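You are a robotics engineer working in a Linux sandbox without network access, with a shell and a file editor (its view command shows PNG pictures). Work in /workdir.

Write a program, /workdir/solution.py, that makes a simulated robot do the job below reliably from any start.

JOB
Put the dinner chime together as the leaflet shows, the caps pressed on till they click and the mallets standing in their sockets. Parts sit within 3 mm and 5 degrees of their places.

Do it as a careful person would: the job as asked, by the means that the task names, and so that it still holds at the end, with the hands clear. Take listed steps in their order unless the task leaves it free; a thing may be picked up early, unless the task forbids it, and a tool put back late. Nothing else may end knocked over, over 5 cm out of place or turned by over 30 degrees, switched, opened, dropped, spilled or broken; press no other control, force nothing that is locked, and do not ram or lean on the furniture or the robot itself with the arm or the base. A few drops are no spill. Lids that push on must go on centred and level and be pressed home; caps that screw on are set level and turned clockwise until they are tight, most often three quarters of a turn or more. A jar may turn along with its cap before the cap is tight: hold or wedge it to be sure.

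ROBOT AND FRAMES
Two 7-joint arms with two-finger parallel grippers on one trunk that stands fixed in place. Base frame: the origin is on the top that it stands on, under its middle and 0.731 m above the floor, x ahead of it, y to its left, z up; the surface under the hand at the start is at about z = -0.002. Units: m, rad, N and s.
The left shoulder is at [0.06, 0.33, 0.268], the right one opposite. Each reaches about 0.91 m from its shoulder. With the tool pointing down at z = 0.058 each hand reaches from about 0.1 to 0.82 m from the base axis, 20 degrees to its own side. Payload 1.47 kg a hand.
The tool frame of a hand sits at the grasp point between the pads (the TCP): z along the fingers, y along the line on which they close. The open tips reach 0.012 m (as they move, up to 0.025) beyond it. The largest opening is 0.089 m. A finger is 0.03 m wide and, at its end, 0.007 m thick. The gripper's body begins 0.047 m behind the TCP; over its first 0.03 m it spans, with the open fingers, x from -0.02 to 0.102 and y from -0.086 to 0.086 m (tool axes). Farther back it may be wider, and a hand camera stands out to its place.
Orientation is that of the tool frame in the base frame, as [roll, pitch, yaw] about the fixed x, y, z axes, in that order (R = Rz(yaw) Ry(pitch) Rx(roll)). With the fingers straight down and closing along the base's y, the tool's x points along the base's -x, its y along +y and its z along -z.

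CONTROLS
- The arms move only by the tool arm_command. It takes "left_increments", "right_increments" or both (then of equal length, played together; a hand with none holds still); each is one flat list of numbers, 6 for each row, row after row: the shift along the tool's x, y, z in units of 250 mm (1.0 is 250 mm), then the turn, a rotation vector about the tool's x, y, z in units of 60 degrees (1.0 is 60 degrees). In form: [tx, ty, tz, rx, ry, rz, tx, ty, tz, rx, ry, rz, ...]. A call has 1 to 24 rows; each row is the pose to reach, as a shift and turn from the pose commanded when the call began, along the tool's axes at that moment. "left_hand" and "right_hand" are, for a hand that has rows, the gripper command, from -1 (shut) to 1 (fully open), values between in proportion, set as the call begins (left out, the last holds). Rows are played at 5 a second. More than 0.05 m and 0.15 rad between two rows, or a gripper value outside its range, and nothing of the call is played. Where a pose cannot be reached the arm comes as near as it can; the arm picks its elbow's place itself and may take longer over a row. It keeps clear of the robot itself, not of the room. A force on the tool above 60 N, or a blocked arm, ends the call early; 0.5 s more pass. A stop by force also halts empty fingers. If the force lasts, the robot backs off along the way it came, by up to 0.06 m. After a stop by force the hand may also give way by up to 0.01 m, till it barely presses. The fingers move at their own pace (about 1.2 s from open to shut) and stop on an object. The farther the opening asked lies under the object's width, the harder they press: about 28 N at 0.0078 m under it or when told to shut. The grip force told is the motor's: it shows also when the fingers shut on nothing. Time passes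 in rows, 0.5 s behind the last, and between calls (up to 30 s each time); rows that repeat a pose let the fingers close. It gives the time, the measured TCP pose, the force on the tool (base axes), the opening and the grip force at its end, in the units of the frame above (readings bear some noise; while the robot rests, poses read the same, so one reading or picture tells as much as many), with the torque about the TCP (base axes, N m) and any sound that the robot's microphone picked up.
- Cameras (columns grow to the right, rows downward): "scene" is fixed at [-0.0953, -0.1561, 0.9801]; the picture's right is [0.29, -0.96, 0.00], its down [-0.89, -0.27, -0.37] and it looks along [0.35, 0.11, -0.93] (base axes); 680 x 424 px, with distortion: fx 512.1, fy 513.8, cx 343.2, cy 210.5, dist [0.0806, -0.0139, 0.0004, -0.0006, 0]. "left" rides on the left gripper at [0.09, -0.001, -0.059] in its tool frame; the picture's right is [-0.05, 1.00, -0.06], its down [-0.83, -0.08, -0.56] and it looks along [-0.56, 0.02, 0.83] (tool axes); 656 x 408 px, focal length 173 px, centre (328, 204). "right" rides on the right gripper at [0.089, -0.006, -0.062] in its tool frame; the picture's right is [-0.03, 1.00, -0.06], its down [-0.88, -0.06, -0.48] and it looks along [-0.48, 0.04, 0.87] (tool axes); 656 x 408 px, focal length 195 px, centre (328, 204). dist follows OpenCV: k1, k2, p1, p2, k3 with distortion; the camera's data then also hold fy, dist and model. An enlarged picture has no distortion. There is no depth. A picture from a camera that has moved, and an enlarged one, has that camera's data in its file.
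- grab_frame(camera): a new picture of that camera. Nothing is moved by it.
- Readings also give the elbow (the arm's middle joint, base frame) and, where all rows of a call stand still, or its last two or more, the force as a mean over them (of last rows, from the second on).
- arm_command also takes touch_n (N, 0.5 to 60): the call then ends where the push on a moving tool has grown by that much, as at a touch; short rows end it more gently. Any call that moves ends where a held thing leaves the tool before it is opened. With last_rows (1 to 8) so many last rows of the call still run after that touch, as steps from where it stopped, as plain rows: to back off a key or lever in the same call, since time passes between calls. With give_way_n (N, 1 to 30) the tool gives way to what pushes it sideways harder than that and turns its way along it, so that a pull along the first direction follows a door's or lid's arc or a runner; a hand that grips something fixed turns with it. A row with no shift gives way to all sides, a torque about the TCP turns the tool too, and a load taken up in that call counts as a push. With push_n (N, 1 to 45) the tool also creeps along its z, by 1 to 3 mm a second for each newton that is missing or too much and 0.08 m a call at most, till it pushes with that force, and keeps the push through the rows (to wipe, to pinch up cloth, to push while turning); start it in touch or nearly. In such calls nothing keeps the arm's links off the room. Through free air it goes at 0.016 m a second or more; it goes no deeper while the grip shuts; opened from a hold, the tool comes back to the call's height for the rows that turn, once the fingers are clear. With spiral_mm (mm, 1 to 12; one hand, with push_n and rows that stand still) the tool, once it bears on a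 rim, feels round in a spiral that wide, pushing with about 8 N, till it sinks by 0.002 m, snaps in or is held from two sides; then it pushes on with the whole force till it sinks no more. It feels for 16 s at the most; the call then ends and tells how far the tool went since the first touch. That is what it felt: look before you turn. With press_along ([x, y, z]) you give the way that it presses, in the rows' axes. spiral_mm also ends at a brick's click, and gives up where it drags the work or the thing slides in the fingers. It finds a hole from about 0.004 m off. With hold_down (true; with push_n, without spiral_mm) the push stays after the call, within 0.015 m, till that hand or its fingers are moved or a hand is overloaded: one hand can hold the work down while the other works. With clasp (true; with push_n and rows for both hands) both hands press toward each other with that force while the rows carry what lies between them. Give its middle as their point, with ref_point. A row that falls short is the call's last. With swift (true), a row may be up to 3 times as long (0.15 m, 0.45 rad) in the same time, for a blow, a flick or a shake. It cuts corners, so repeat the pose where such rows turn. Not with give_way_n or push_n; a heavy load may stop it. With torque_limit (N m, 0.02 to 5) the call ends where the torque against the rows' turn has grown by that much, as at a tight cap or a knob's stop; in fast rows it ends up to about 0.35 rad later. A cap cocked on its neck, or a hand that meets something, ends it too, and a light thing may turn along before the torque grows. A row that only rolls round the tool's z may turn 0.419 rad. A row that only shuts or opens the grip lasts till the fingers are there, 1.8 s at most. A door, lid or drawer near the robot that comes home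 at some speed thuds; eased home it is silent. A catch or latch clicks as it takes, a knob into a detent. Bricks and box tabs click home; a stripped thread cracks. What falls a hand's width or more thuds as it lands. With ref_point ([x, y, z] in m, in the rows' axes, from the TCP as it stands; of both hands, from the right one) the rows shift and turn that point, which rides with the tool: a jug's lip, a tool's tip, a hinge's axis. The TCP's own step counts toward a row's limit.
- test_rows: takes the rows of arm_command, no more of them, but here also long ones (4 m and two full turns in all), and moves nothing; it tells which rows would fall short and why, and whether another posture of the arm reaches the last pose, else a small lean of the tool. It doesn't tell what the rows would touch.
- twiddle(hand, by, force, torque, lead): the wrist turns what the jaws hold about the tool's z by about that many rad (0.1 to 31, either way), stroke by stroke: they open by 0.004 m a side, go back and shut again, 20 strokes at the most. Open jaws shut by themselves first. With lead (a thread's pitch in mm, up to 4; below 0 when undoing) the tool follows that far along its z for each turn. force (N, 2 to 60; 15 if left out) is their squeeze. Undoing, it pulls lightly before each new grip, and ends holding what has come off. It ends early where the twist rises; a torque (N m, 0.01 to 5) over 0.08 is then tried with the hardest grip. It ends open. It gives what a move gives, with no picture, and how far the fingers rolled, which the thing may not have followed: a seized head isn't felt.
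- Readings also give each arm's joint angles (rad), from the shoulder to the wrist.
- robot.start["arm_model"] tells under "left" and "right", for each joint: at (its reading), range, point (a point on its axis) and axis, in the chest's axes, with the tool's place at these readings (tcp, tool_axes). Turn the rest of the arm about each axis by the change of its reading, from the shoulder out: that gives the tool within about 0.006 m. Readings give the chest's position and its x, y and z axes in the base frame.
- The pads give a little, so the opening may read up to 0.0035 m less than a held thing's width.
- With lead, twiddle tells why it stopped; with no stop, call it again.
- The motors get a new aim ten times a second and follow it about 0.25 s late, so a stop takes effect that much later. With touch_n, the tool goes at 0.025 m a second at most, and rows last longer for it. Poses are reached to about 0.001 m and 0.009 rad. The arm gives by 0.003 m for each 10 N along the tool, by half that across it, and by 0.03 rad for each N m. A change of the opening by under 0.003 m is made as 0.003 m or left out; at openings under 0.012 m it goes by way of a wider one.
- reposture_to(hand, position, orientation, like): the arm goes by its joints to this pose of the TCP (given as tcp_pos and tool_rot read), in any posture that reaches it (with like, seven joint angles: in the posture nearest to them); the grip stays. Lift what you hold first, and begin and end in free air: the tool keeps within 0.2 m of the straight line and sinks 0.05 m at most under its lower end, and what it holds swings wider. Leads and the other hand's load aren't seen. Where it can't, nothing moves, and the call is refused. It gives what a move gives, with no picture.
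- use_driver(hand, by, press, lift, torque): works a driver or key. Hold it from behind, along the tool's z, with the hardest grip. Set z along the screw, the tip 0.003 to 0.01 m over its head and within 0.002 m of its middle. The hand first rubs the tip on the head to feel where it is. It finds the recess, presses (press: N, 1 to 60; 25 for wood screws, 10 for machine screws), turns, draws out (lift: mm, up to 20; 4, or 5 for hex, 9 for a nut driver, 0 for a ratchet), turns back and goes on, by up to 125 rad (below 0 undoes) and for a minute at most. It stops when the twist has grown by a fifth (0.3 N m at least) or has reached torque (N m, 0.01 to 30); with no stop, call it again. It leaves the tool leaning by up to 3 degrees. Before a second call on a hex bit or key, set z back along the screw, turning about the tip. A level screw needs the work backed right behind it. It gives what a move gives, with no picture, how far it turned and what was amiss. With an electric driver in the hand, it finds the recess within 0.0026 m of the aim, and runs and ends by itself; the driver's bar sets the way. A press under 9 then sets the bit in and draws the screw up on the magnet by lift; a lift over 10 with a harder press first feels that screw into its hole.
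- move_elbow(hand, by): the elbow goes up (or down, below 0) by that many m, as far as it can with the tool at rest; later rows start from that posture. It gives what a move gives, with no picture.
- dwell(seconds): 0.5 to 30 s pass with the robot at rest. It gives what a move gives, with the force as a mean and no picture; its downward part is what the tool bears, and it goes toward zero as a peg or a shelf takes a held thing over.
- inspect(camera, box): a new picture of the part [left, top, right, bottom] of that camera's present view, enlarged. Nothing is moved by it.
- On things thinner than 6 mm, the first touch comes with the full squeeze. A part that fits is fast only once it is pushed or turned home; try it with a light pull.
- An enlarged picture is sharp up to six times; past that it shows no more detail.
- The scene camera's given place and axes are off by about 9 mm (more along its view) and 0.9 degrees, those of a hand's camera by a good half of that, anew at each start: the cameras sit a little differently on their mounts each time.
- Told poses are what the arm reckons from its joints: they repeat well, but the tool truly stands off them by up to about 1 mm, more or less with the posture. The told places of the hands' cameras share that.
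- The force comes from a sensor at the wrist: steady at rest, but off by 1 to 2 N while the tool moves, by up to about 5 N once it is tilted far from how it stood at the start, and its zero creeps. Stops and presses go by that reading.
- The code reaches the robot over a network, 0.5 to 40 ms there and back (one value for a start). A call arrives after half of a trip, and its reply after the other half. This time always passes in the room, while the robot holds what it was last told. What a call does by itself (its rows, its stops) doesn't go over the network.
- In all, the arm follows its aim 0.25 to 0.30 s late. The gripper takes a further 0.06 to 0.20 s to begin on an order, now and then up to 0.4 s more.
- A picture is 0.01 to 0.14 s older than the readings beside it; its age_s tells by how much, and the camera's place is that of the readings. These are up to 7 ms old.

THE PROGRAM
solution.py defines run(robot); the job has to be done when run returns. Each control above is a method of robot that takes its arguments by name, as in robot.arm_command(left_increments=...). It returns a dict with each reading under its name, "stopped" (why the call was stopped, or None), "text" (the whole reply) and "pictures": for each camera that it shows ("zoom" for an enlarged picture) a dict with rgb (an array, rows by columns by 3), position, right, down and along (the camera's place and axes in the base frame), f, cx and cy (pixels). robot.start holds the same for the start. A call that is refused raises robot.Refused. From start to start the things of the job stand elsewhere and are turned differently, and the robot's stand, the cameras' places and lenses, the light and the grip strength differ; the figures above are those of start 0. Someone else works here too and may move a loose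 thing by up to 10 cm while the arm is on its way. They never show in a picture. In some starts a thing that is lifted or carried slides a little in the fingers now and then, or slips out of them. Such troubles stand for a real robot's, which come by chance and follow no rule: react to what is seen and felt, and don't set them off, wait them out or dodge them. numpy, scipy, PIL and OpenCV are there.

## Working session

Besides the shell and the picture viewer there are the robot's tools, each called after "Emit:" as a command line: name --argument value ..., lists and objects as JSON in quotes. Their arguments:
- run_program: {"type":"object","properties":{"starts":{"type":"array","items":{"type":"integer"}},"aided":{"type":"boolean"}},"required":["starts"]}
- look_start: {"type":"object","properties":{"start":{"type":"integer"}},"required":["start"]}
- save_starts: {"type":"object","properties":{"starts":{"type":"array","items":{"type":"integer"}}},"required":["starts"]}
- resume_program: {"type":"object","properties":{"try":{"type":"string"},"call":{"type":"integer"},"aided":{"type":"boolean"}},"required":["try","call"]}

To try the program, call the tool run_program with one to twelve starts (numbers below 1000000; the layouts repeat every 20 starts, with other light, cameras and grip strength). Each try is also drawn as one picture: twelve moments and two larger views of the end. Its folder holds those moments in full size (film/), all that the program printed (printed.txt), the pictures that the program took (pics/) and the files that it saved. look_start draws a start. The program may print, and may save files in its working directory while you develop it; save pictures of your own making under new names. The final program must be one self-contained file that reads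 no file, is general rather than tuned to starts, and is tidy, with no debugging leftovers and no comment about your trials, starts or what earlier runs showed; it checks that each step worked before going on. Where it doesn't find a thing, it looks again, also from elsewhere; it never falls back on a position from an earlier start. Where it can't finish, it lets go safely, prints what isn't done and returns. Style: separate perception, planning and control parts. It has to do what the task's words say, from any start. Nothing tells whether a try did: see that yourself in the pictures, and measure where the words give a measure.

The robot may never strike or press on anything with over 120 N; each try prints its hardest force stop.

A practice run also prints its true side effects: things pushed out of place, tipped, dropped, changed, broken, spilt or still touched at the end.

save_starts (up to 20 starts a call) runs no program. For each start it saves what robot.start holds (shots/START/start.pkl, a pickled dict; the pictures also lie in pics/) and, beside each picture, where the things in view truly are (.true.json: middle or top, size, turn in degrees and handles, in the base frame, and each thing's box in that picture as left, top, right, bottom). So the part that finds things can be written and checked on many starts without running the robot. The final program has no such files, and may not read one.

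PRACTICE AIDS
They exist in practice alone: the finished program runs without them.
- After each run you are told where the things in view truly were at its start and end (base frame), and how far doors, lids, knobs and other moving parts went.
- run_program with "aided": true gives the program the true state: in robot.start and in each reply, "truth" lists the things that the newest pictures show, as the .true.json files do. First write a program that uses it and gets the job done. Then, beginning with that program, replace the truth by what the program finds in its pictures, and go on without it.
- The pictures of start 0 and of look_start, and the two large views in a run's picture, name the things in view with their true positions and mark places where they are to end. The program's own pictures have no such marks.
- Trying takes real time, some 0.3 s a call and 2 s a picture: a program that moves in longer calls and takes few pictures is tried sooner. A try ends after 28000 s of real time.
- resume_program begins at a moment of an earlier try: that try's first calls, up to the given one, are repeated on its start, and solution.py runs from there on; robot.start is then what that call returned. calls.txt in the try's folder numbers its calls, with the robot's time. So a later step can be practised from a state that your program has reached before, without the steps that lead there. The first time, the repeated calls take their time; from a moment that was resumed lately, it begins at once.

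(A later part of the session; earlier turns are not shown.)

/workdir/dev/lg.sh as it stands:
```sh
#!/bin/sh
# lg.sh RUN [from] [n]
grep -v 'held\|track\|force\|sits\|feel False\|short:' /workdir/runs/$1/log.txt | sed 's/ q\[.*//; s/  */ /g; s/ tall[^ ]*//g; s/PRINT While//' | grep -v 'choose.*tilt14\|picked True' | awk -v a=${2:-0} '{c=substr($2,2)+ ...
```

```bash
cd /workdir/dev && cat src/30_planning.py
```

```text
# =============================================================================
# Planning: what is known of the bench, and the room that it leaves
# =============================================================================

def hand_skin(width):
    """Points all over the hand, in the tool frame: those of the finger ends, and the others."""
    blocks = hand_blocks(width)
    return (np.concatenate([lattice(*block, 4 * MM) for block in blocks[:4]]),
            np.concatenate([lattice(*block, 10 * MM) for block in blocks[4:]]
                           + [lattice(*block, 16 * MM) for block in WRIST_BLOCKS]))


class Relief:
    """A map of heights, made of points on the things that stand on a floor."""
    CORNER, EXTENT = np.array([-0.3, -0.9]), np.array([1.3, 1.8])

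    def __init__(self, points, floor, step):
        self.step = step
        self.heights = np.full(np.ceil(self.EXTENT / step).astype(int), floor, np.float32)
        np.maximum.at(self.heights.ravel(), self.cells(points), points[:, 2])
        self.grown = {}

    def cells(self, points):
        index = ((points[..., :2] - self.CORNER) / self.step).astype(int)
        return np.ravel_multi_index(np.moveaxis(index, -1, 0), self.heights.shape, mode='clip')

    def depths(self, pose, skin, margins):
        """How deep a skin in this pose dips into the relief, widened by each of the margins."""
        points = pose.outer(skin)
        cells = self.cells(points)
        for margin in set(margins) - set(self.grown):
            size = 2 * round(margin / self.step) + 1
            disc = cv2.getStructuringElement(cv2.MORPH_ELLIPSE, (size, size))
            self.grown[margin] = cv2.dilate(self.heights, disc).ravel()
        return np.array([(self.grown[margin][cells] - points[:, 2]).max() for margin in margins])


class Room:
    """The room for the hand among the things that are known well, those known roughly and the robot's posts."""

    def __init__(self, things, rough, posts, floor):
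        self.fine = Relief(things, floor, 1.5 * MM)
        self.coarse = Relief(things, floor, 4 * MM)
        self.rough = Relief(rough, -1, 5 * MM)
        self.posts = Relief(posts, -1, 5 * MM)

    def crowding(self, poses, width):
        """For each tool pose, a cost that grows as the hand comes nearer to things."""
        fingers, rest = hand_skin(width)
        whole = np.concatenate([fingers[::4], rest])
        # For a relief and a skin: margins beside and above it in mm, and the costs of not keeping them.
        rules = [(self.fine, fingers, (0, 0, 1.5, 3, 6), (-4, 0, 0.2, 0.4, 0.9), (30, 100, 8, 3, 1)),
                 (self.coarse, rest, (0, 4, 8, 16, 28), (-15, 3, 6, 11, 20), (150, 100, 8, 3, 1)),
                 (self.rough, whole, (0, 0, 0, 10, 20, 35), (-25, -10, 0, 10, 20, 35), (130, 20, 30, 8, 4, 2)),
                 (self.posts, whole, (0, 15, 30), (0, 0, 0), (20, 4, 1))]
        costs = np.zeros(len(poses))
        for relief, skin, beside, above, weights in rules:
            depths = np.array([relief.depths(pose, skin, np.multiply(beside, MM)) for pose in poses])
            costs += np.clip((depths / MM + above) / 1.5, 0, 1) @ weights
        return costs

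    def lift(self, poses, skin):
        """How much higher than through these poses a skin has to pass to be well clear of all."""
        return max(0, *(relief.depths(pose, skin, [margin])[0] + above for pose, (relief, margin, above)
                        in product(poses, ((self.coarse, 0.016, 0.012), (self.rough, 0.025, 0.03)))))


class Bench:
    """All that has been seen on the work top, which seats are filled, and which way a mallet leans in its seat."""

    def __init__(self, feet):
        self.box = None
        self.loose = []
        self.filled = []
        self.leaning = {}
        self.woodwork = self.clutter = NO_POINTS
        disc = np.concatenate([compass(96) * radius for radius in np.arange(0, 0.056, 4 * MM)])
        self.posts = np.concatenate([disc + (x, y, 0.3) for x, y in feet])

    @property
    def table(self):
        return self.box.at((0, 0, -BOX_HEIGHT))[2]

    @property
    def covered(self):
        return [seat.kind for seat in self.filled if seat in BAR_SEATS]

    @property
    def seated(self):
        return [seat.part(self.box) for seat in self.filled]

    @property
    def parts(self):
        return [self.box, *self.seated, *self.loose]

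    def loose_of(self, kind):
        return [part for part in self.loose if part.kind == kind]

    def may_be_loose(self, part):
        """Whether what looks like a part is neither in a seat already nor on the robot itself."""
        return (distance(self.posts[:, :2], part.mark[:2]).min() > 0.04
                and all(other.kind != part.kind or distance(part.mark, other.mark) > 0.01 for other in self.seated))

    def room(self, taking=None):
        """The room for a hand that is to take this loose part, or none."""
        if self.box is None:
            return Room(NO_POINTS, NO_POINTS, self.posts, 0)
        things = np.concatenate([self.woodwork] + [part.skin for part in self.parts if part is not taking])
        floor = self.table
        if taking and taking.kind not in BAR_LENGTH:
            floor = taking.skin[:, 2].min()
        return Room(things, self.clutter, self.posts, floor)


# =============================================================================
# Planning: the arm's joints and the ways between poses
# =============================================================================

def pointing(heading, tilt=0.0):
    """Tool axes: fingers down and camera facing `heading`, then tilted so that the camera rises."""
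    return turn(UP * heading) @ np.diag([-1.0, 1.0, -1.0]) @ turn(EY * tilt)


class Linkage:
    """An arm's chain of joints, to foresee how it would stand at a tool pose."""

    def __init__(self, model, chest):
        self.at = np.array(model['at'])
        self.points, self.axes = chest.outer(model['point']), unit(np.array(model['axis']) @ chest.R.T)
        self.tool = chest.carrying(Pose(np.array(model['tcp']), np.transpose(model['tool_axes'])))
        self.shoulder = self.points[0]
        self.wrist_sense = -np.sign(self.axes[6] @ self.tool.R[:, 2])
        self.wall = 0.6

    def forward(self, joints):
        """The tool's places, axes and Jacobians, and the wrist's places, at rows of joint angles."""
        R, shift = np.tile(np.eye(3), (len(joints), 1, 1)), np.zeros((len(joints), 3))
        hinges = []
        for point, axis, angles in zip(self.points, self.axes, (joints - self.at).T):
            hinges.append((R @ point + shift, R @ axis))
            R = R @ turn(angles[:, None] * axis)
            shift = hinges[-1][0] - R @ point
        tcp = R @ self.tool.p + shift
        columns = [np.hstack([np.cross(axis, tcp - point), axis]) for point, axis in hinges]
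        return tcp, R @ self.tool.R, np.stack(columns, axis=-1), hinges[5][0]

    def postures(self, poses):
        """The joint angles, elbow up and a little out, at these tool poses, and by how much they miss them."""
        places, axes = np.array([pose.p for pose in poses]), np.array([pose.R for pose in poses])
        azimuth = bearing(places - 0.25 * axes[:, :, 2] - self.shoulder)
        joints = np.tile([0.85, -0.4, -0.7, 2.1, -0.25, 1.3, 0], (len(poses), 1))
        joints[:, 0] += azimuth * self.axes[0, 2]
        joints[:, 6] = (bearing(axes[:, :, 0]) - azimuth) * self.wrist_sense
        for _ in range(25):
            tcp, R, slopes, _ = self.forward(joints)
            slopes[:, :, 2] = 0
            miss = np.hstack([places - tcp, turn_of(axes @ R.transpose(0, 2, 1))])
            back = slopes.transpose(0, 2, 1)
            step = (back @ np.linalg.solve(slopes @ back + 1e-4 * np.eye(6), miss[..., None]))[..., 0]
            joints += step / np.maximum(1, abs(step).max(1, keepdims=True) / 0.3)
        joints[:, 6] = wrapped(joints[:, 6])
        return joints, np.linalg.norm(miss, axis=1)

    def strain(self, poses, present):
        """For each tool pose, a cost that grows with the way there, toward the joints' limits, as the arm
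        folds up, and as the wrist leaves the space over the bench or nears the trunk or the other arm."""
        joints, miss = self.postures(poses)
        low, high = (-2.6, -1.3, -1, 0.6, -1.4, 0.5, -2.45), (2.6, 1.3, 1, 2.9, 1.4, 2.4, 2.3)
        excess = abs(joints - np.clip(joints, low, high))
        tcp, R, _, wrist = self.forward(joints)
        wrist, flange = wrist[:, :2], (tcp - 0.28 * R[:, :, 2])[:, :2]
        beyond = np.max([abs(wrist), abs(flange), tcp[:, :2] * (1, 0)], axis=0) - (self.wall - 0.07, 0.45)
        trespass = np.maximum(0, [*(1.5 * beyond.T), (joints[:, 3] - 3) / 2.5, 0.16 - distance(wrist, 0),
                                  0.24 - distance(wrist, self.shoulder[:2] * (1, -1)),
                                  -flange[:, 1] * np.sign(self.shoulder[1]) - 0.21])
        return (0.3 * abs(joints - present).sum(1) + 30 * (excess ** 2).sum(1)
                + ((trespass / 0.012) ** 2).sum(0) + 300 * (miss > 0.003))


def between(a, b, shift_step, turn_step):
    """Poses on the straight way from a to b, with b but without a."""
    spin = turn_of(b.R @ a.R.T)
    n = int(max(distance(a.p, b.p) / shift_step, np.linalg.norm(spin) / turn_step)) + 1
    return [Pose(a.p + (b.p - a.p) * k / n, turn(spin * k / n) @ a.R) for k in range(1, n + 1)]


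def arc(linkage, start, joints, goal):
    """Poses from start to goal, round the shoulder, on which the wrist turns within its range."""
    def polar(pose):
        offset, lean = pose.p - linkage.shoulder, swing(-UP, pose.R[:, 2])
        return np.r_[bearing(offset), np.hypot(*offset[:2]), offset[2],
                     bearing(-lean.T @ pose.R[:, 0]), turn_of(lean)]

    a, b = polar(start), polar(goal)
    wanted = (linkage.postures([goal])[0][0, 6] - joints[6]) * linkage.wrist_sense + b[0] - a[0]
    b[3] = a[3] + wanted + wrapped(b[3] - a[3] - wanted)
    change = abs(b - a)
    way = np.linalg.norm(change[:3] * (max(a[1], b[1]), 1, 1))
    n = int(max(way / 0.035, (change[3] + np.linalg.norm(change[4:])) / 0.13)) + 2
    return [Pose(linkage.shoulder + turn(UP * azimuth) @ (radius, 0, z), turn(lean) @ pointing(heading))
            for azimuth, radius, z, heading, *lean in np.linspace(a, b, n)]


def route(linkage, start, joints, goal, room, skin):
    """The way up, across and down from start to goal on which a skin clears all things.

    The poses at its corners come three times, as the arm would cut them otherwise.
    """
    top = max(start.p[2], goal.p[2])
    level = [pose.shifted(UP * (top - pose.p[2])) for pose in (start, goal)]
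    across = arc(linkage, level[0], joints, level[1])
    lift = room.lift(across, skin)
    across = [pose.shifted(UP * lift) for pose in across]
    return across[:1] * 2 + across + across[-1:] * 2 + [goal]


# =============================================================================
# Planning: where to look from, how to grip and how to put down
# =============================================================================

TIPPING_TILTS, TIPPING_ROLLS = (-8, 60), (-35, 35)


def vantage(camera, point, reach, heading, tilt, ahead=14, aside=0):
    """The tool pose from which the camera sees a point, `reach` away, so many degrees `ahead`
    and `aside` of the fingers' direction. Heading and tilt are in degrees too."""
    R = pointing(heading * DEG, tilt * DEG)
    ray = turn(-ahead * DEG * EY) @ turn(aside * DEG * EX) @ UP
    return Pose(point - R @ (ray * reach + camera.mount.p), R)


@dataclass(frozen=True, eq=False)
class Grip:
    """A tool pose that pinches a point, the fingers' opening on the way in, and a cost for being second best."""
    tool: Pose
    point: np.ndarray
    opening: float
    cost: float


def pinch(part, point, R, aside, sink, play, cost):
    """The grip that has a point `aside` of the pads' middle and their lower corners `sink` under it."""
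    corner = PAD_HALF * abs(R[2, 0]) + aside * R[2, 0]
    depth = (sink - corner) / -R[2, 2]
    tool = Pose(point - R @ (aside, 0, finger_reach(part.girth) - depth), R)
    return Grip(tool, point, part.girth + 2 * play, cost + max(0, 6 - play / MM))


def bar_grips(bar):
    """Across the bar, best near its middle."""
    end = BAR_LENGTH[bar.kind] / 2
    places = (0, *np.outer((1, -1), (14, 30, 46, end - 18, end - 2)).ravel())
    for flip, tilt, along, share, play in product((0, np.pi), (0, -12, 15), places, (1.2, 0.75, 0.5), (6, 4, 2.5)):
        yield pinch(bar, bar.at((along, 0, 0)), bar.R @ pointing(flip, tilt * DEG), 0,
                    (share * BAR_THICK + abs(tilt) / 10) * MM * bar.tall, play * MM,
                    abs(tilt) / 2 + abs(along) / 4 + 20 * (1.2 - share) ** 2)


def edge_grips(bar):
    """By the faces of a bar on edge. The fingers may lean less than it does, and then stand it up."""
    lean = turn_of(swing(UP, bar.R[:, 1]))
    places = (0, *np.outer((1, -1), (14, 28, 42)).ravel())
    for flip, share, along, sink, play in product((0, np.pi), (1, 0.6, 0.2), places, (10, 6, 3), (8, 5)):
        R = turn(share * lean) @ pointing(bearing(bar.R[:, 0]) + flip)
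        yield pinch(bar, bar.at((along, BAR_WIDTH / 2 - 6, -BAR_THICK / 2)), R, 0, sink * MM, play * MM,
                    15 * (1 - share) * np.linalg.norm(lean) + abs(along) / 4 + 10 - sink + 2 * (8 - play))


def cap_grips(cap):
    """Round a standing cap from above, with its rim left free; with the pads' corners where it stands in a gap."""
    holds = ((0, 0), (0, -8), (0, 8), (0, -12), (0, 12), (-15, 5), (-15, -11), (-28, 8), (15, -5), (15, 11), (42, -12))
    for heading, (tilt, aside), sink, play in product(np.arange(0, 360, 15), holds, (4, -0.5), (7, 3)):
        yield pinch(cap, cap.p, pointing(heading * DEG, tilt * DEG), aside * MM,
                    (sink + min(1.3, abs(tilt) / 22)) * MM * cap.tall, play * MM,
                    abs(tilt) / 8 + aside ** 2 / 20 + 2 * (4 - sink))


def tipping_grips(cap):
    """A cap that has to be tipped over, at the pads' edge that is lowest while the hand leans.

    The hand leans either as it takes the cap or as it puts it down. Taken by its end faces,
    or out of a gap with the pads' corners, a lying cap can at least be brought to a clear spot.
    """
    lying = abs(cap.R[2, 2]) < 0.7
    skews = (0, -12, 12, -90, 90, 180) if lying else range(0, 360, 15)
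    holds = {(0, -9): 0, (TIPPING_TILTS[0], -9): 2, (TIPPING_TILTS[1], -11): 0,
             (47, -11): 6, (47, -12.5): 6, (47, -14): 8, (30, -12): 25, (30, -13.5): 25}
    for skew, (tilt, aside), spare, play in product(skews, holds, (1.5, 3.5, 5), (7, 3)):
        heading = bearing(cap.R[:, 2] * (1 if tilt > 0 else -1)) + skew * DEG
        yield pinch(cap, cap.p, pointing(heading, tilt * DEG), aside * MM,
                    cap.p[2] - cap.skin[:, 2].min() - spare * MM, play * MM,
                    lying * min(abs(skew), 90) / 4 + 3 * (spare - 1.5) + holds[tilt, aside])


def mallet_grips(mallet):
    """By the shaft below the head, leaning over the head, so that a quarter turn stands it up."""
    to_head = mallet.R[:, 2]
    slope = swing(unit(to_head * (1, 1, 0)), to_head)
    leans = {40: 0, 50: 1, 32: 2, -28: 10, -15: 15}
    holds = ((9, 6), (7, 6), (7, 4), (5.5, 6), (5.5, 4))
    for tilt, roll, gap, (sink, play) in product(leans, (0, -10, 10, -20, 20), (36, 44, 52, 60, 70, 85), holds):
        R = turn(to_head * roll * DEG) @ slope @ pointing(bearing(to_head * np.sign(tilt)), tilt * DEG)
        yield pinch(mallet, mallet.mark - to_head * gap * MM, R, -8 * MM * np.sign(tilt), sink * MM,
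                    (play - abs(roll) / 10) * MM,
                    leans[tilt] + abs(roll) / 10 + ((gap - 52) / 12) ** 2 + 1.5 * (9 - sink))


def straddling_poses(mallet, lean):
    """Tool poses in which the fingers close on a standing mallet's head along the bearing `lean`, with their costs."""
    options = list(product((-90, 90), (0, -15, 15, -30, 30), (0, -15, 15, 30)))
    axes = [pointing(lean + (side + skew) * DEG, tilt * DEG) for side, skew, tilt in options]
    over_foot = mallet.mark - 0.5 * MM * turn(UP * lean)[:, 0]
    return [Pose(over_foot - 0.012 * R[:, 2], R) for R in axes], np.abs(options) @ (0, 0.2, 0.05)


def right_way_up(part):
    """Whether a part lies so that one grip can take it to its seat."""
    return part.R[2, 2] > 0.9 if part.kind == 'cap' else not part.on_edge


def grips(part):
    if part.kind == 'mallet':
        return list(mallet_grips(part))
    if part.kind == 'cap':
        return list(cap_grips(part) if right_way_up(part) else tipping_grips(part))
    return list(bar_grips(part) if right_way_up(part) else edge_grips(part))


def likeness(poses, others):
    """For each tool pose, how many of the others it is much like."""
    corners = lattice((-0.015, -0.02, -0.03), (0.015, 0.02, 0.025), 1)
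    apart = [[distance(pose.outer(corners), other.outer(corners)).mean() for other in others] for pose in poses]
    return np.exp(np.reshape(apart, (len(poses), len(others))) / -0.012).sum(1)


def tightness(options, room, failed):
    """For each grip, a cost that grows as the hand comes nearer to things, and to tool poses that have failed."""
    costs = 20 * likeness([grip.tool for grip in options], failed)
    for opening in {grip.opening for grip in options}:
        some = [k for k, grip in enumerate(options) if grip.opening == opening]
        costs[some] += room.crowding([options[k].tool for k in some], opening)
    return costs


def grip_costs(options, tight, part, goals, room, linkage, joints):
    """What each grip costs in all, with putting the part down in the best of the poses `goals`."""
    poses = [grip.tool for grip in options]
    costs = tight + [grip.cost for grip in options] + linkage.strain(poses, joints)
    if goals:
        onward = np.full(len(options), 200.0)
        for k in np.argsort(costs)[:40]:
            ends = [tool_for(poses[k].seeing(part), goal) for goal in goals]
            onward[k] = min(200, *(room.crowding(ends, release_opening(part)) + linkage.strain(ends, joints)))
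        costs += onward
    return costs


@dataclass(frozen=True, eq=False)
class Nudge:
    """A stroke of the shut fingers, which either press on a part and drag it, or push it from behind."""
    tool: Pose
    shift: np.ndarray
    pressing: bool


def freeing_shifts(part, box, room):
    """Level shifts that a part has room for, the best first, each with a cost for how hard it then is to grip."""
    options = sorted((grip for grip in grips(part) if grip.opening > part.girth + 0.011), key=lambda grip: grip.cost)
    options = options[::len(options) // 90 + 1]
    middle, skin = part.skin.mean(0), part.inner(part.skin[::7])

    def caught(shift):
        return max(0, *(relief.depths(part.shifted(shift), skin, [0])[0]
                        for relief in (room.fine, room.rough, room.posts)))

    lengthwise = {'cap': box.R[:, 0], 'mallet': part.R[:, 2]}.get(part.kind, part.R[:, 0])
    shifts = []
    for way in compass(12) @ turn(UP * bearing(lengthwise)).T:
        hindrance = 0
        for length in (8, 16, 25, 35, 50, 65, 80, 100):
            shift = way * length * MM
            hindrance = max(hindrance, caught(shift) - caught(0) - 1.5 * MM)
            if hindrance > 6 * MM:
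                break
            falls = over_box(box, middle) and not over_box(box, middle + shift, 4 if part.kind == 'cap' else 20)
            costs = room.crowding([grip.tool.shifted(shift) for grip in options], part.girth + 0.012)
            costs += [grip.cost for grip in options]
            shifts.append((shift, np.sort(costs)[:3].mean() + length / 5 + 40 * falls + 15 * hindrance / MM))
    return sorted(shifts, key=lambda option: option[1])


def nudges(part, box, room, earlier):
    """Strokes that bring a part to where the fingers have room to grip it, and their costs.

    A bar is rather dragged; round parts are rather pushed, as they may roll out from under the fingers.
    """
    skin, middle, tips, rolls = part.skin, part.skin.mean(0), UP * finger_reach(0), part.kind not in BAR_LENGTH
    options, costs = [], []
    for (shift, cost), heading in product(freeing_shifts(part, box, room)[:12], np.arange(0, 360, 30) * DEG):
        way = unit(shift)
        R = pointing(bearing(way) + heading)
        along, across = (skin - middle) @ way, (skin - middle) @ np.cross(UP, way)
        behind = along[abs(across) < 7 * MM].min() - abs(way @ R) @ (PAD_HALF, 7 * MM, 0) - 3 * MM
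        starts = [(middle + way * behind + rise * MM * UP, False) for rise in (-1.5, 2.5)[:1 + rolls]
                  if abs(np.sin(2 * heading)) < 0.1]
        for offset in (0, R[:, 0], -R[:, 0]) if rolls else (0, way):
            place = middle + 8 * MM * offset
            top = skin[distance(skin[:, :2], place[:2]) < 0.012, 2].max()
            starts.append((np.append(place[:2], top), True))
        for place, pressing in starts:
            nudge = Nudge(Pose(place + tips, R), shift + 3 * MM * way * (not pressing), pressing)
            path = [nudge.tool.shifted(share * nudge.shift) for share in np.linspace(0, 1, 5)]
            second_best = pressing * distance(shift, 0) / MM if rolls else 5 * (not pressing)
            options.append(nudge)
            repeats = sum(other.pressing == pressing and unit(other.shift) @ way > 0.7 for other in earlier)
            costs.append(cost + room.crowding(path, 0).max() + second_best + 15 * repeats)
    return options, costs + 15 * likeness(*([nudge.tool for nudge in some] for some in (options, earlier)))


def parking_poses(load, part, room, shoulder):
    """Tool poses that set a load down on clear spots near where it lay, turned toward the right way up,
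    with their costs."""
    def askew(lean):
        rise = (pointing(0) @ turn(lean * DEG) @ load.R)[2, 2]
        return {'cap': 1 - rise, 'mallet': abs(rise)}.get(part.kind, 1 - abs(rise))

    floor = room.coarse.heights.min()
    spots = level_grid((0.12, -0.42), (0.5, 0.43), floor + 2 * MM, 0.02).reshape(-1, 3)
    spots = spots[distance(spots, part.p) < 0.24]
    aloof = 15 * distance(spots, part.p) + 200 * np.maximum(0, 0.23 - distance(spots[:, :2], shoulder[:2]))
    if right_way_up(part):
        leans = sorted(np.outer(range(-30, 61, 15), EY), key=askew)[:3]
    else:
        leans = np.outer(TIPPING_TILTS, EY) if part.kind == 'cap' else np.outer(TIPPING_ROLLS, EX)
    poses, costs = [], []
    for heading, lean in product(range(0, 360, 20), leans):
        R = pointing(heading * DEG) @ turn(lean * DEG)
        skin = load.skin[::37] @ R.T
        foot = np.append(skin[:, :2].mean(0), skin[:, 2].min())
        for spot, cost in zip(spots, aloof + 60 * askew(lean)):
            depths = np.max([relief.depths(Pose(spot, np.eye(3)), (skin - foot) * (1, 1, 0), (0.012, 0.02, 0.028))
                             for relief in (room.coarse, room.rough, room.posts)], axis=0)
            poses.append(Pose(spot + 2 * MM * UP - foot, R))
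            costs.append(cost + (depths > 0) @ (100, 5, 2) + 100 * (depths[0] > 0.016))
    best = np.argsort(costs)[:500]
    return [poses[k] for k in best], np.array(costs)[best]


def returning_poses(load, part, room):
    """Tool poses that put a load back about as it lay, with their costs."""
    shifts = level_grid((-0.06, -0.06), (0.07, 0.07), 0, 0.03).reshape(-1, 3)
    shifts = np.concatenate([shifts, shifts + 0.012 * UP])
    skin = part.inner(part.skin[::7])
    overlaps = np.array([[relief.depths(part.shifted(shift), skin, [0])[0] for relief in (room.fine, room.rough)]
                         for shift in shifts]).max(1)
    return ([tool_for(load, part.shifted(shift)) for shift in shifts],
            abs(shifts) @ (200, 200, 2000) + 3 * np.clip(overlaps / MM, 0, 30))


def release_opening(part):
    """An opening that frees a part, and lets a mallet's head pass."""
    return part.girth + {'cap': 0.012, 'mallet': 0.030}.get(part.kind, 0.008)


def retreat(tool, part):
    """The poses by which the hand leaves a part that it has put down."""
    return [tool.shifted(-tool.R[:, 2] * way) for way in (0.012, 0.07 if part.kind == 'mallet' else 0.03)]


def tool_for(load, goal):
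    """The tool pose that brings a load, given in the tool frame, to the pose `goal`."""
    return goal.carrying(load.seeing(Pose(np.zeros(3), np.eye(3))))


def seatings(seat, box):
    """The poses that a part may have in its seat."""
    return [seat.part(box, spin * DEG) for spin in range(0, 360, 180 if seat in BAR_SEATS else 20)]


def nearest_seating(seat, box, part):
    """The pose in its seat to which a part comes by the least turn."""
    level = swing(part.R[:, 2], box.R[:, 2]) @ part.R
    spin = bearing(seat.part(box).R.T @ level[:, 0])
    return seat.part(box, np.round(spin / np.pi) * np.pi if seat in BAR_SEATS else spin)


def settled_in_grip(part, point, tool):
    """A part in the tool frame, after the pads have centred it at this point and squared it."""
    load, point = tool.seeing(part), tool.inner(point)
    if part.kind in BAR_LENGTH:
        across = load.R[:, 2 if part.on_edge else 1]
        square = swing(across, EY * np.sign(across[1]))
    else:
        square = swing(load.R[:, 2], unit(load.R[:, 2] * (1, 0, 1)))
    return Pose(point * (1, 0, 1), square).carrying(load.shifted(-point))
```

```bash
cd /workdir/dev && ./lg.sh 045_start209 0 110 150
```

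```text
 c460 v5 choose right cost3.2 rank0 [368.2 31.9 151.6] h-162 tilt0 roll0 top268
 c463 v5 reply None {'heard': 'thud'}
 c465 v6 straightening the first mallet: it has slipped out of the fingers.
 c466 v6 choose right cost2.4 rank0 [368.5 32. 151.6] h-162 tilt0 roll0 top192
 c478 v7 STRAIGHTENED
 c479 v7 choose right cost6.8 rank0 [ 231.1 -246.3 261.8] h-160 tilt-20 roll0 top262
 c486 v10 ROUND [ 200. -360. 0.] []
 c487 v10 choose right cost3.9 rank0 [ 309.2 -276.1 270.4] h-160 tilt0 roll0 top270
 c493 v13 ROUND [ 360. -360. 0.] []
 c501 v16 ROUND [ 200. -120. 0.] []
 c508 v19 ROUND [ 360. -120. 0.] []
 c517 v22 ROUND [200. 120. 0.] ['mallet m0.99 at[379. 196.5 15.1] err[-0.2 0.3 0.7] tilt93.5/93
 c525 v25 examine mallet m0.95 at[379.3 195.9 13.1] err[ 0.2 0.2 -0.7] tilt93.0/93
 c525 v25 tight 1.0
 c526 v25 choose left cost41.2 rank0 [326.3 102.8 30.4] h-114 tilt42 roll10 top154
 c531 v26 hover True mallet m0.97 at[378.9 195.9 13.1] err[-0.1 0.2 -0.7] tilt93.0/93
 c532 v26 feel True of-40.0 z37.9 w13.3 F[ 0.9 -0.6 1.1]
 c533 v26 fitting the second mallet: the fingers did not get round it.
 c540 v29 examine mallet m0.96 at[379. 196. 14.1] err[0. 0.5 0.3] tilt93.1/93
 c540 v29 tight 1.2
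 c541 v29 choose left cost27.7 rank0 [342.7 133. 28.2] h-113 tilt52 roll10 top136
 c546 v30 hover True mallet m0.96 at[378.7 195.5 14.1] err[-0.2 -0. 0.3] tilt93.1/93
 c547 v30 feel True of-40.0 z35.3 w17.2 F[1.5 0.6 2.3]
 c548 v30 fitting the second mallet: the fingers did not get round it.
 c556 v33 examine mallet m0.95 at[378.9 196. 13.5] err[-0.1 0.4 -0.4] tilt93.1/93
 c556 v33 tight 3.6
 c557 v33 choose left cost48.0 rank0 [326.9 104.1 29.2] h-114 tilt42 roll10 top141
 c561 v34 hover True mallet m0.97 at[379.1 195.7 13.5] err[ 0.1 0. -0.4] tilt93.1/93
 c562 v34 feel True of-40.0 z35.8 w13.3 F[ 1. -1.2 0.5]
 c563 v34 fitting the second mallet: the fingers did not get round it.
 c570 v37 examine mallet m0.95 at[378.9 196.1 13.7] err[-0.1 0.6 -0.1] tilt93.1/93
 c570 v37 tight 4.1
 c570 v37 picked False
 c572 v37 choose left cost58.4 rank0 [343.8 129.5 36.4] h-87 tilt0 roll0 top119
 c577 v37 NUDGED
 c584 v40 examine None
 c592 v43 ROUND [298.9 77.8 6.6] ['mallet m0.89 at[325.7 204.5 14.1] err[-0. 0.7 -0.7] tilt93.8/93
 c600 v46 examine mallet m0.89 at[325.8 203.9 14.5] err[-0.2 0.2 0.2] tilt93.4/93
 c600 v46 tight 114.6
 c600 v46 fitting the second mallet: the left arm finds no pose in reach.
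 c603 v46 UNWOUND left
 c611 v49 examine mallet m0.92 at[325.8 203.8 13.9] err[-0.1 0.1 -0.1] tilt93.3/93
 c611 v49 tight 115.8
 c611 v49 fitting the second mallet: the left arm finds no pose in reach.
 c615 v49 UNWOUND left
 c623 v52 examine mallet m0.93 at[325.9 204. 13.5] err[ 0. 0.2 -0.6] tilt93.2/93
 c623 v52 tight 115.6
 c623 v52 fitting the second mallet: the left arm finds no pose in reach.
 c627 v52 UNWOUND left
 c635 v55 examine mallet m0.93 at[325.8 204. 13.7] err[-0.1 0.1 -0.3] tilt93.2/93
 c635 v55 tight 118.8
 c635 v55 fitting the second mallet: the left arm finds no pose in reach.
 c639 v55 UNWOUND left
 c647 v58 examine mallet m0.92 at[325.7 203.9 14. ] err[-0.2 0.1 -0.1] tilt93.3/93
 c647 v58 tight 118.8
 c647 v58 fitting the second mallet: the left arm finds no pose in reach.
 c651 v58 UNWOUND left
 c659 v61 examine mallet m0.90 at[325.8 203.9 13.6] err[-0.1 0. -0.4] tilt93.2/93
 c659 v61 tight 118.8
 c659 v61 fitting the second mallet: the left arm finds no pose in reach.
 c663 v61 UNWOUND left
 c671 v64 examine mallet m0.93 at[325.8 203.9 13.7] err[-0.1 0.1 -0.3] tilt93.2/93
 c671 v64 tight 118.8
 c671 v64 fitting the second mallet: the left arm finds no pose in reach.
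 c675 v64 UNWOUND left
 c684 v67 examine mallet m0.92 at[325.7 203.8 14. ] err[-0.1 0.1 -0.1] tilt93.3/93
 c684 v67 tight 118.8
 c684 v67 fitting the second mallet: the left arm finds no pose in reach.
 c688 v67 UNWOUND left
 c696 v70 examine mallet m0.91 at[325.8 204. 13.7] err[-0.1 0.2 -0.3] tilt93.2/93
 c696 v70 tight 118.6
 c696 v70 fitting the second mallet: the left arm finds no pose in reach.
 c700 v70 UNWOUND left
 c708 v73 examine mallet m0.91 at[325.6 203.8 13.8] err[-0.2 0. -0.2] tilt93.2/93
 c708 v73 tight 118.8
 c708 v73 fitting the second mallet: the left arm finds no pose in reach.
 c712 v73 UNWOUND left
 c720 v76 examine mallet m0.92 at[325.9 203.8 13.9] err[ 0. 0.1 -0.1] tilt93.2/93
 c720 v76 tight 115.6
 c720 v76 fitting the second mallet: the left arm finds no pose in reach.
 c724 v76 UNWOUND left
 c732 v79 examine mallet m0.93 at[325.9 204. 13.8] err[ 0. 0.2 -0.3] tilt93.3/93
 c732 v79 tight 116.1
 c732 v79 fitting the second mallet: the left arm finds no pose in reach.
 c736 v79 UNWOUND left
 c744 v82 examine mallet m0.91 at[325.8 203.8 14. ] err[-0. 0.1 -0. ] tilt93.2/93
 c744 v82 tight 115.8
 c744 v82 fitting the second mallet: the left arm finds no pose in reach.
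 c748 v82 UNWOUND left
 c756 v85 examine mallet m0.92 at[325.7 203.9 13.6] err[-0.1 0. -0.5] tilt93.3/93
 c756 v85 tight 116.0
 c756 v85 fitting the second mallet: the left arm finds no pose in reach.
 c760 v85 UNWOUND left
 c768 v88 examine mallet m0.92 at[325.9 203.9 14. ] err[ 0. 0.1 -0.1] tilt93.3/93
 c768 v88 tight 115.6
 c768 v88 fitting the second mallet: the left arm finds no pose in reach.
 c768 v88 fitting the second mallet: it does not get into its seat.
 c772 v88 UNWOUND left
 c780 v91 examine mallet m0.92 at[325.9 203.9 13.6] err[ 0. 0.1 -0.4] tilt93.2/93
 c780 v91 tight 118.8
 c780 v91 fitting the second mallet: the left arm finds no pose in reach.
 c784 v91 UNWOUND left
 c792 v94 examine mallet m0.92 at[325.8 203.7 14. ] err[-0.1 0. -0.1] tilt93.3/93
 c792 v94 tight 118.8
 c792 v94 fitting the second mallet: the left arm finds no pose in reach.
 c796 v94 UNWOUND left
 c804 v97 examine mallet m0.91 at[325.9 203.9 13.7] err[ 0. 0.1 -0.4] tilt93.3/93
 c804 v97 tight 118.8
 c804 v97 fitting the second mallet: the left arm finds no pose in reach.
 c808 v97 UNWOUND left
```

```bash
cd /workdir/dev && cat off.py | head -80; cat t66.py; cat resume.py; ls ../runs | tail -20; ls ../runs/045_start209 ../runs/045_start209/film
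```

```text
import pickle, glob, time, sys, warnings
src=''.join(open(f).read() for f in sorted(glob.glob('/workdir/dev/src/[0-8]*.py')))
open('/workdir/dev/sol.py','w').write(src)
sys.path.insert(0,'/workdir/dev')
from sol import *
def load(path):
    d=pickle.load(open(path,'rb')); cams={}; views=[]
    for side,(Rm,tm,f) in d['mount'].items():
        pic=dict(right=Rm[:,0],down=Rm[:,1],along=Rm[:,2],position=tm,f=f,rgb=np.zeros((408,656,3)))
        cams[side]=Camera(pic,Pose(np.zeros(3),np.eye(3)))
    for e in d['log']:
        if 'read' not in e: continue
        s=e['side']; r=e['read'][s]
        tool=Pose(np.array(r[s+'_tcp_pos']),Rotation.from_euler('xyz',r[s+'_tool_rot']).as_matrix())
        v=View(e['pic'],cams[s],tool,r[s+'_width']); v.tag=e['tag']; v.side=s; views.append(v)
    return d,cams,views
def draw(v,parts=(),covered=(),gamma=.7,mask=True):
    im=(255*np.clip(v.rgb/v.camera.white/255,0,1)**gamma).astype(np.uint8)[:,:,::-1].copy()
    if mask: im[cv2.morphologyEx(v.open,cv2.MORPH_GRADIENT,np.ones((2,2)))>0]=(255,0,255)
    for p in parts:
        if p is None: continue
        for st in (box_strokes(p,v,covered,True) if p.kind=="box" else outline(p,v)):
            for q in v.project(p.at(st[0])).round().astype(int):
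                if 0<=q[0]<im.shape[1] and 0<=q[1]<im.shape[0]: im[q[1],q[0]]=(0,255,0)
    return im
def sheet(ims,cols,name='/workdir/dev/a.png',scale=1):
    ims=[cv2.resize(i,None,fx=scale,fy=scale,interpolation=cv2.INTER_AREA) for i in ims]
    while len(ims)%cols: ims.append(ims[0]*0)
    cv2.imwrite(name,np.vstack([np.hstack(ims[k:k+cols]) for k in range(0,len(ims),cols)]))
def yaw(p): return np.degrees(np.arctan2(p.R[1,0],p.R[0,0]))
np.set_printoptions(suppress=True,linewidth=200,precision=3)
ALL={s.name:s for s in BAR_SEATS+CAP_SEATS+MALLET_SEATS}
def dump(run):
    d=pickle.load(open(glob.glob(f'/workdir/runs/{run}/dump.pkl')[0],'rb')); cams={}; views=[]
    for side,c in d['cams'].items():
        p,R=c['mount']; cam=cams[side]=Camera(dict(right=R[:,0],down=R[:,1],along=R[:,2],position=p,f=c['f'],rgb=np.zeros((408,656,3))),Pose(np.zeros(3),np.eye(3)))
        cam.error,cam.white=c['error'],c['white']
    class L(dict):
        def __missing__(s,k):
            e=d['views'][k]; p,R=e['told']
            v=View(dict(right=R[:,0],down=R[:,1],along=R[:,2],position=p,f=e['f'],cx=e['centre'][0]+.5,cy=e['centre'][1]+.5,rgb=cv2.imdecode(e['rgb'],1)),cams[e['side']],Pose(*e['tool']),e['width'])
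            v.side,v.truth,v.pinch,v.k=e['side'],e['truth'],e['pinch'],k
            v.load=e['load'] and Part(**e['load']); v.box=e['box'] and Part(**e['box']); v.filled=[ALL[n] for n in e['filled']]; v.covered=[x.kind for x in v.filled if x in BAR_SEATS]
            s[k]=v; return v
    return d,cams,L()
from off import *
import re
for path in sorted(glob.glob(f'/workdir/runs/{sys.argv[1]}/dump.pkl')):
    run=path.split('/')[-2]; L=open(path.replace('dump.pkl','log.txt')).read().split('\n')
    if not any('STRAIGHTENED' in l for l in L): continue
    d,cams,V=dump(run); print(run,f'wide{V[len(d["views"])-1].box.wide:.3f} tall{V[len(d["views"])-1].box.tall:.3f}',[t['size'] for t in d['views'][-1]['truth'] if t['name']=='chime mallet'][0]); done=set(); ch=None
    for l in L:
        if ' choose ' in l: ch=re.search(r'\[.*?\] h\S+ tilt\S+',l)[0]
        if 'STRAIGHTENED' in l: print('    go',re.sub(' +',' ',ch))
        if ' sits True mallet' in l and (k:=int(l.split()[2][1:])) not in done:
            done.add(k); vs=[V[j] for j in (k-2,k-1,k)]; box=tracked(vs[0].box,vs[0].covered,vs); s=''
            for seat in MALLET_SEATS:
                m=as_seated(seat.part(box),[v.without([o.part(box) for o in CAP_SEATS+MALLET_SEATS if o is not seat]) for v in vs])
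                s+=f'  {np.degrees(np.arccos(m.R[2,2])):.1f}@{np.degrees(bearing(m.R[:,2])):.0f}' if m else '  None'
            print(s)
"""resume.py RUN CALL [extra.py]: builds a dev solution.py that takes over the state of an earlier try"""
import sys,re,pickle,base64,zlib,glob,numpy as np
run,call=sys.argv[1],int(sys.argv[2])
d=pickle.load(open(f'/workdir/runs/{run}/dump.pkl','rb')); st=pickle.load(open('/workdir/shots/0/start.pkl','rb'))
if 'call' in d['views'][0]: e=[e for e in d['views'] if e['call']<=call][-1]
else: e=d['views'][[int(m[2]) for l in open(f'/workdir/runs/{run}/log.txt') if (m:=re.search(r' c(\d+) v(\d+)',l)) and int(m[1])<=call][-1]]
filled=[l.split('SEATED ')[1].strip() for l in open(f'/workdir/runs/{run}/log.txt') if 'SEATED' in l and int(re.search(r' c(\d+) ',l)[1])<=call]
S=dict(cams=d['cams'],clutter=d['clutter'].astype(np.float16),wood=d['wood'],box=e['box'],filled=sorted(set(e['filled']+filled)),loose=e.get('loose',[]),arm_model=st['arm_model'],load=e['load'],pinch=e['pinch'],side=e['side'])
if e['load']: S['taken']=max([p for p in [x for x in d['views'] if x['call']<=call and not x['load']][-1]['loose'] if p['kind']==e['load']['kind']],key=lambda p:-abs(p['tall']-e['load']['tall']))
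blob=base64.b85encode(zlib.compress(pickle.dumps(S))).decode()
src=''.join(open(f).read() for f in sorted(glob.glob('/workdir/dev/src/*.py')))
src+=f'''
import base64, zlib
_S = pickle.loads(zlib.decompress(base64.b85decode({blob!r})))
_STATE['calls'] = {call}
def _bearings(self):
    b = self.bench
    b.box, b.clutter, b.woodwork, b.loose = Part(**_S['box']), _S['clutter'].astype(float), _S['wood'].astype(float), [Part(**p) for p in _S['loose']]
    b.filled = [s for s in BAR_SEATS + CAP_SEATS + MALLET_SEATS if s.name in _S['filled']]
    _JOB[0].clicked = [s for s in b.filled if s in CAP_SEATS]
    for a in self.arms: a.camera.error, a.camera.white = _S['cams'][a.side]['error'], _S['cams'][a.side]['white']
    for a in self.arms:
        if _S['load'] and a.side == _S['side'] and a.holds(Part(**_S['load'])): a.load, a.pinch, _JOB[0].taken_from = Part(**_S['load']), _S['pinch'], Part(**_S['taken'])
    Arm.unwind = _unwind
_unwind = Arm.unwind; Arm.unwind = lambda s: None; Scout.get_bearings = _bearings
_run2 = run
def run(robot):
    pics = {{k: dict(position=c['mount'][0], right=c['mount'][1][:, 0], down=c['mount'][1][:, 1], along=c['mount'][1][:, 2], f=c['f'], rgb=np.zeros((408, 656, 3))) for k, c in _S['cams'].items()}}
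    r = robot.dwell(seconds=0.5); _STATE['calls'] += 1
    for k, p in pics.items():
        R = Rotation.from_euler('xyz', r[k + '_tool_rot']).as_matrix()
        for n in ('position', 'right', 'down', 'along'): p[n] = R @ p[n]
        p['position'] = p['position'] + r[k + '_tcp_pos']
    robot.start = dict(r, pictures=pics, arm_model=_S['arm_model'])
    _run2(robot)
'''
if len(sys.argv)>3: src+=open(sys.argv[3]).read()
open('/workdir/solution.py','w').write(src); compile(src,'s','exec'); print(len(src),S['filled'])
039_start163
040_start175
040_start176
040_start180
040_start185
041_start185
042_start175
042_start176
042_start180
042_start185
043_start180
044_start200
044_start204
044_start205
044_start206
044_start207
044_start209
044_start210
044_start212
045_start209
../runs/045_start209:
calls.txt
dump.pkl
film
film.png
log.txt
pics
printed.txt
solution.py

../runs/045_start209/film:
00_0s.png
01_57s.png
02_118s.png
03_222s.png
04_351s.png
05_548s.png
06_795s.png
07_983s.png
08_1211s.png
09_1569s.png
10_1935s.png
11_2358s.png
```

```bash
cd /workdir/dev && cat src/00_head.py; cat ed.py; cat rep.py
```

```text
"""Puts the dinner chime together: four tone bars, four caps and two mallets.

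The file has four parts: the shapes of the kit and the hand, perception (pictures
to poses), planning (poses to tool paths) and control (moves, checks, retries).
Units are m, rad and N; places are in the base frame unless said otherwise.
"""
from contextlib import suppress
from copy import copy
from dataclasses import dataclass, replace
from functools import cache, partial
from itertools import permutations, product

import cv2
import numpy as np
from scipy.ndimage import gaussian_filter1d
from scipy.sparse.csgraph import connected_components
from scipy.spatial import cKDTree
from scipy.spatial.transform import Rotation

MM = 0.001
DEG = np.pi / 180
EX, EY, UP = np.eye(3)
NO_POINTS = np.zeros((0, 3))


# =============================================================================
# Shapes
# =============================================================================

def unit(v):
    return v / np.maximum(np.linalg.norm(v, axis=-1, keepdims=True), 1e-12)


def turn(vector):
    """The rotation matrix of a rotation vector."""
    return Rotation.from_rotvec(vector).as_matrix()


def turn_of(matrix):
    """The rotation vector of a rotation matrix."""
    return Rotation.from_matrix(matrix).as_rotvec()


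def swing(a, b):
    """The least rotation that takes the unit vector a to b."""
    axis = np.cross(a, b)
    if np.linalg.norm(axis) < 1e-9:
        axis = np.cross(a, EX if abs(a[0]) < 0.9 else EY)
    return turn(unit(axis) * np.arccos(np.clip(a @ b, -1, 1)))


def bearing(v):
    """The angle of a vector about the vertical."""
    return np.arctan2(v[..., 1], v[..., 0])


def wrapped(angle):
    return (angle + np.pi) % (2 * np.pi) - np.pi


def distance(a, b):
    return np.linalg.norm(a - b, axis=-1)


def lattice(low, high, step):
    """Points all over the faces of a block."""
    lines = [np.linspace(a, b, int(np.ceil((b - a) / step)) + 1) for a, b in zip(low, high)]
    points = np.stack(np.meshgrid(*lines), axis=-1).reshape(-1, 3)
    return points[((points == low) | (points == high)).any(1)]


def compass(n):
    """n level unit vectors, evenly spread."""
    angles = np.arange(n) * 2 * np.pi / n
    return np.column_stack([np.cos(angles), np.sin(angles), np.zeros(n)])


@dataclass(frozen=True, eq=False)
class Pose:
    p: np.ndarray
    R: np.ndarray

    def outer(self, points):
        """Points of this frame, told in the frame that it stands in."""
        return self.p + np.asarray(points) @ self.R.T

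    def inner(self, points):
        return (np.asarray(points) - self.p) @ self.R

    def carrying(self, other):
        """A pose or part of this frame, told in the frame that it stands in."""
        return replace(other, p=self.outer(other.p), R=self.R @ other.R)

    def seeing(self, other):
        return replace(other, p=self.inner(other.p), R=self.R.T @ other.R)

    def shifted(self, by):
        return replace(self, p=self.p + by)


@dataclass(frozen=True, eq=False)
class Part(Pose):
    """A part of the kit. Its drawing is stretched by `wide` in x and y, by `tall` in z.

    `match` tells how well the pictures bear its pose out. A bar that has fallen may stand `on_edge`, its y up.
    A part that is `due` is taken before the others of its kind.
    """
    kind: str = ''
    wide: float = 1.0
    tall: float = 1.0
    match: float = 0.0
    on_edge: bool = False
    due: bool = False

    @property
    def stretch(self):
        return np.array([self.wide, self.wide, self.tall]) * MM

    def at(self, drawing_points):
        """Where points of the part's drawing are."""
        return self.outer(np.asarray(drawing_points) * self.stretch)

    @property
    def mark(self):
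        """The point by which the part is spotted: a bar's spot, a cap's middle, a mallet's head."""
        return self.at((0, 0, HEAD_Z if self.kind == 'mallet' else 0))

    @property
    def girth(self):
        """Its width where the fingers take it."""
        if self.on_edge:
            return BAR_THICK * self.tall * MM
        return {'cap': 2 * CAP[0][1], 'mallet': 2 * SHAFT[-1][1]}.get(self.kind, BAR_WIDTH) * self.wide * MM

    @property
    def skin(self):
        return self.at(drawing_skin(self.kind))


# The drawings are in mm. Box: origin in the middle of its top, y toward the tall pins.
BOX_HALF = (118, 85)
BOX_HEIGHT = 44
FELT_TOP, SHORT_PIN_TOP, TALL_PIN_TOP = 6, 15, 25
SOCKETS, SOCKET_DEPTH = ((100, 60, 2), (100, -20, 2)), 32
# Bars, in the leaflet's order: origin in the middle of the spot that faces up, x along them.
# Their holes fit only the pair of pins that stands at their slot's x.
BAR_LENGTH = {'red': 190, 'yellow': 168, 'green': 150, 'blue': 134}
SLOT_X = {'red': -90, 'yellow': -38, 'green': 14, 'blue': 66}
HOLE_X = {colour: 0.276 * length for colour, length in BAR_LENGTH.items()}
BAR_WIDTH, BAR_THICK = 30, 8
BAR_HALF = {colour: (length / 2, BAR_WIDTH / 2) for colour, length in BAR_LENGTH.items()}
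# Turned parts, as (z, radius). Cap: origin in its middle, open toward -z.
# Mallet: origin at the end of its shaft.
CAP = ((-7.5, 8), (5, 8), (7.5, 6))
SHAFT = ((0, 2.8), (1.5, 4), (136, 4))
HEAD = ((136, 5.8), (140, 11.8), (152, 12), (157, 10.5), (160, 5.7))
HEAD_Z = 148
PIN_END = ((TALL_PIN_TOP - 9, 2.5), (TALL_PIN_TOP - 2, 2.5), (TALL_PIN_TOP, 1.3))
LEAFLET_WIDTH = 440


@dataclass(frozen=True)
class Seat:
    """Where a part's origin ends in the box's drawing, how far above that it first meets the box,
    and within what height of it the part has surely gone in."""
    name: str
    kind: str
    place: tuple
    entry: float
    slack: float

    def part(self, box, spin=0.0):
        return Part(box.at(self.place), box.R @ turn(UP * (np.pi / 2 + spin)), self.kind, box.wide, box.tall)


BAR_SEATS = [Seat(f'the {colour} bar', colour, (x, 0, FELT_TOP + BAR_THICK), TALL_PIN_TOP - FELT_TOP, 4.5)
             for colour, x in SLOT_X.items()]
CAP_SEATS = [Seat(f'the cap of the {colour} bar', 'cap', (x, HOLE_X[colour], 23.6), 9, 3.6)
             for colour, x in SLOT_X.items()]
MALLET_SEATS = [Seat(f'the {which} mallet', 'mallet', (x, y, z - SOCKET_DEPTH), SOCKET_DEPTH, 10)
                for which, (x, y, z) in zip(('first', 'second'), SOCKETS)]
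SEATS = BAR_SEATS + CAP_SEATS + MALLET_SEATS


def over_box(box, point, inset=0):
    """Whether a point lies over or under the box's top, and so many mm within its edges."""
    return bool((abs(box.inner(point) / box.stretch)[:2] < np.subtract(BOX_HALF, inset)).all())


@cache
def drawing_skin(kind):
    """Points close together all over a part's drawing; of the box, over what faces up."""
    def block(low, high):
        return lattice(low, high, 1.2)

    def turned(profile):
        z, radius = np.transpose([(profile[0][0], 0), *profile, (profile[-1][0], 0)])
        way = np.append(0, np.cumsum(np.hypot(np.diff(z), np.diff(radius))))
        return np.concatenate([compass(48) * np.interp(s, way, radius) + UP * np.interp(s, way, z)
                               for s in np.arange(0, way[-1], 1.2)])

    if kind == 'box':
        x, y = np.add(BOX_HALF, 4)
        pins = [turned(((FELT_TOP, 10), (FELT_TOP, 2.5), (top, 2.5))) + (SLOT_X[colour], sign * HOLE_X[colour], 0)
                for colour, (sign, top) in product(SLOT_X, ((-1, SHORT_PIN_TOP), (1, TALL_PIN_TOP)))]
        return np.concatenate([block((-x, -y, 0), (x, y, 0))] + pins)
    if kind in BAR_LENGTH:
        x, y = BAR_HALF[kind]
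        return block((-x, -y, -BAR_THICK), (x, y, 0))
    return turned(CAP if kind == 'cap' else SHAFT + HEAD)


MAX_OPENING = 0.089
PAD_HALF = 0.015
# Behind the fingers, in the tool frame: the camera, its stalk, the motor and the wrist.
WRIST_BLOCKS = np.array([((0.075, -0.026, -0.095), (0.120, 0.022, -0.050)),
                         ((0.020, -0.015, -0.150), (0.115, 0.015, -0.090)),
                         ((-0.038, -0.053, -0.150), (0.038, 0.053, -0.080)),
                         ((-0.050, -0.050, -0.290), (0.050, 0.050, -0.150))])


def finger_reach(width):
    """How far the finger tips stand beyond the TCP at this opening."""
    return np.sqrt(0.055 ** 2 - (width / 2 - 0.009) ** 2) - 0.030


def hand_blocks(width):
    """The hand as blocks (low corner, high corner) in the tool frame, finger ends first."""
    tip, gap = finger_reach(width), width / 2
    finger = [((-0.015, gap, tip - 0.038), (0.015, gap + 0.007, tip)),
              ((-0.007, gap + 0.005, tip - 0.052), (0.007, gap + 0.014, tip - 0.007)),
              ((-0.015, gap, -0.047), (0.015, gap + 0.018, tip - 0.038)),
              ((-0.015, gap, -0.062), (0.015, gap + 0.046, tip - 0.056))]
    blocks = []
    for low, high in finger:
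        blocks += [(low, high), ((low[0], -high[1], low[2]), (high[0], -low[1], high[2]))]
    return np.array(blocks + [((-0.021, -0.053, -0.080), (0.021, 0.053, -0.047))])


import glob
def sub(old,new,count=1):
    hits=[(f,open(f).read()) for f in sorted(glob.glob('/workdir/dev/src/*.py'))]
    hits=[(f,s) for f,s in hits if old in s]
    n=sum(s.count(old) for f,s in hits)
    assert n==count or count==0 and n, (n,old[:80])
    for f,s in hits: open(f,'w').write(s.replace(old,new))
def block(start,end,new):
    hits=[(f,open(f).read()) for f in sorted(glob.glob('/workdir/dev/src/*.py'))]
    hits=[(f,s) for f,s in hits if start in s]
    assert len(hits)==1 and hits[0][1].count(start)==1,start
    f,s=hits[0]; a=s.index(start); b=s.index(end,a+len(start)) if end else len(s)
    open(f,'w').write(s[:a]+new+s[b:])
import sys,glob,re
from collections import Counter
N=int(sys.argv[2]) if len(sys.argv)>2 else 14
for r in sorted(glob.glob(f'/workdir/runs/{sys.argv[1]}'),key=lambda r:int(r.split('start')[-1])):
    L=[re.sub(' +',' ',l).strip() for l in open(r+'/log.txt')]
    print('==',r.split('/')[-1]); seen=Counter(); out=[]; tries=[]; n=0
    for l in L:
        if ' held ' in l: n+=1
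        if 'SEATED' in l: tries.append(n); n=0
        m=re.search(r' m(\d\.\d\d) ',l); m=float(m[1]) if m else 1
        e=re.search(r'err\[(.*?)\]',l); e=max(abs(float(x)) for x in e[1].split()) if e else 0
        c=re.search(r'cost([\d.]+) rank(\d+)',l)
        mv=re.search(r'moved \[(.*?)\] \[(.*?)\]',l); mv=max(abs(float(x)) for x in (mv[1]+' '+mv[2]).split()) if mv else 0
        if any(w in l for w in ('seek','clock','put together','ROUND','Not done','left the tool')): continue
        if ' survey' in l: show=e>6
        else: show=m<0.62 or e>2.2 or mv>2.5 or any(w in l for w in ('PRINT','NUDGED','HANDED','UNWOUND','SET DOWN','REFUSED')) or ('reply' in l and 'snap' not in l) or 'examine None' in l or c and (float(c[1])>30 or int(c[2])>2) or ' False' in l and 'feel' not in l
        key=' '.join(l.split()[3:5])+(l[-25:] if 'PRINT' in l else '')
        if show:
            seen[key]+=1
            if seen[key]<=2: out.append(re.sub(r' q\[.*|PRINT While | tall\S+','',l.split(' ',1)[1])[:140])
    print('\n'.join(out[:N]+[f'looks per seat {tries}']))
```

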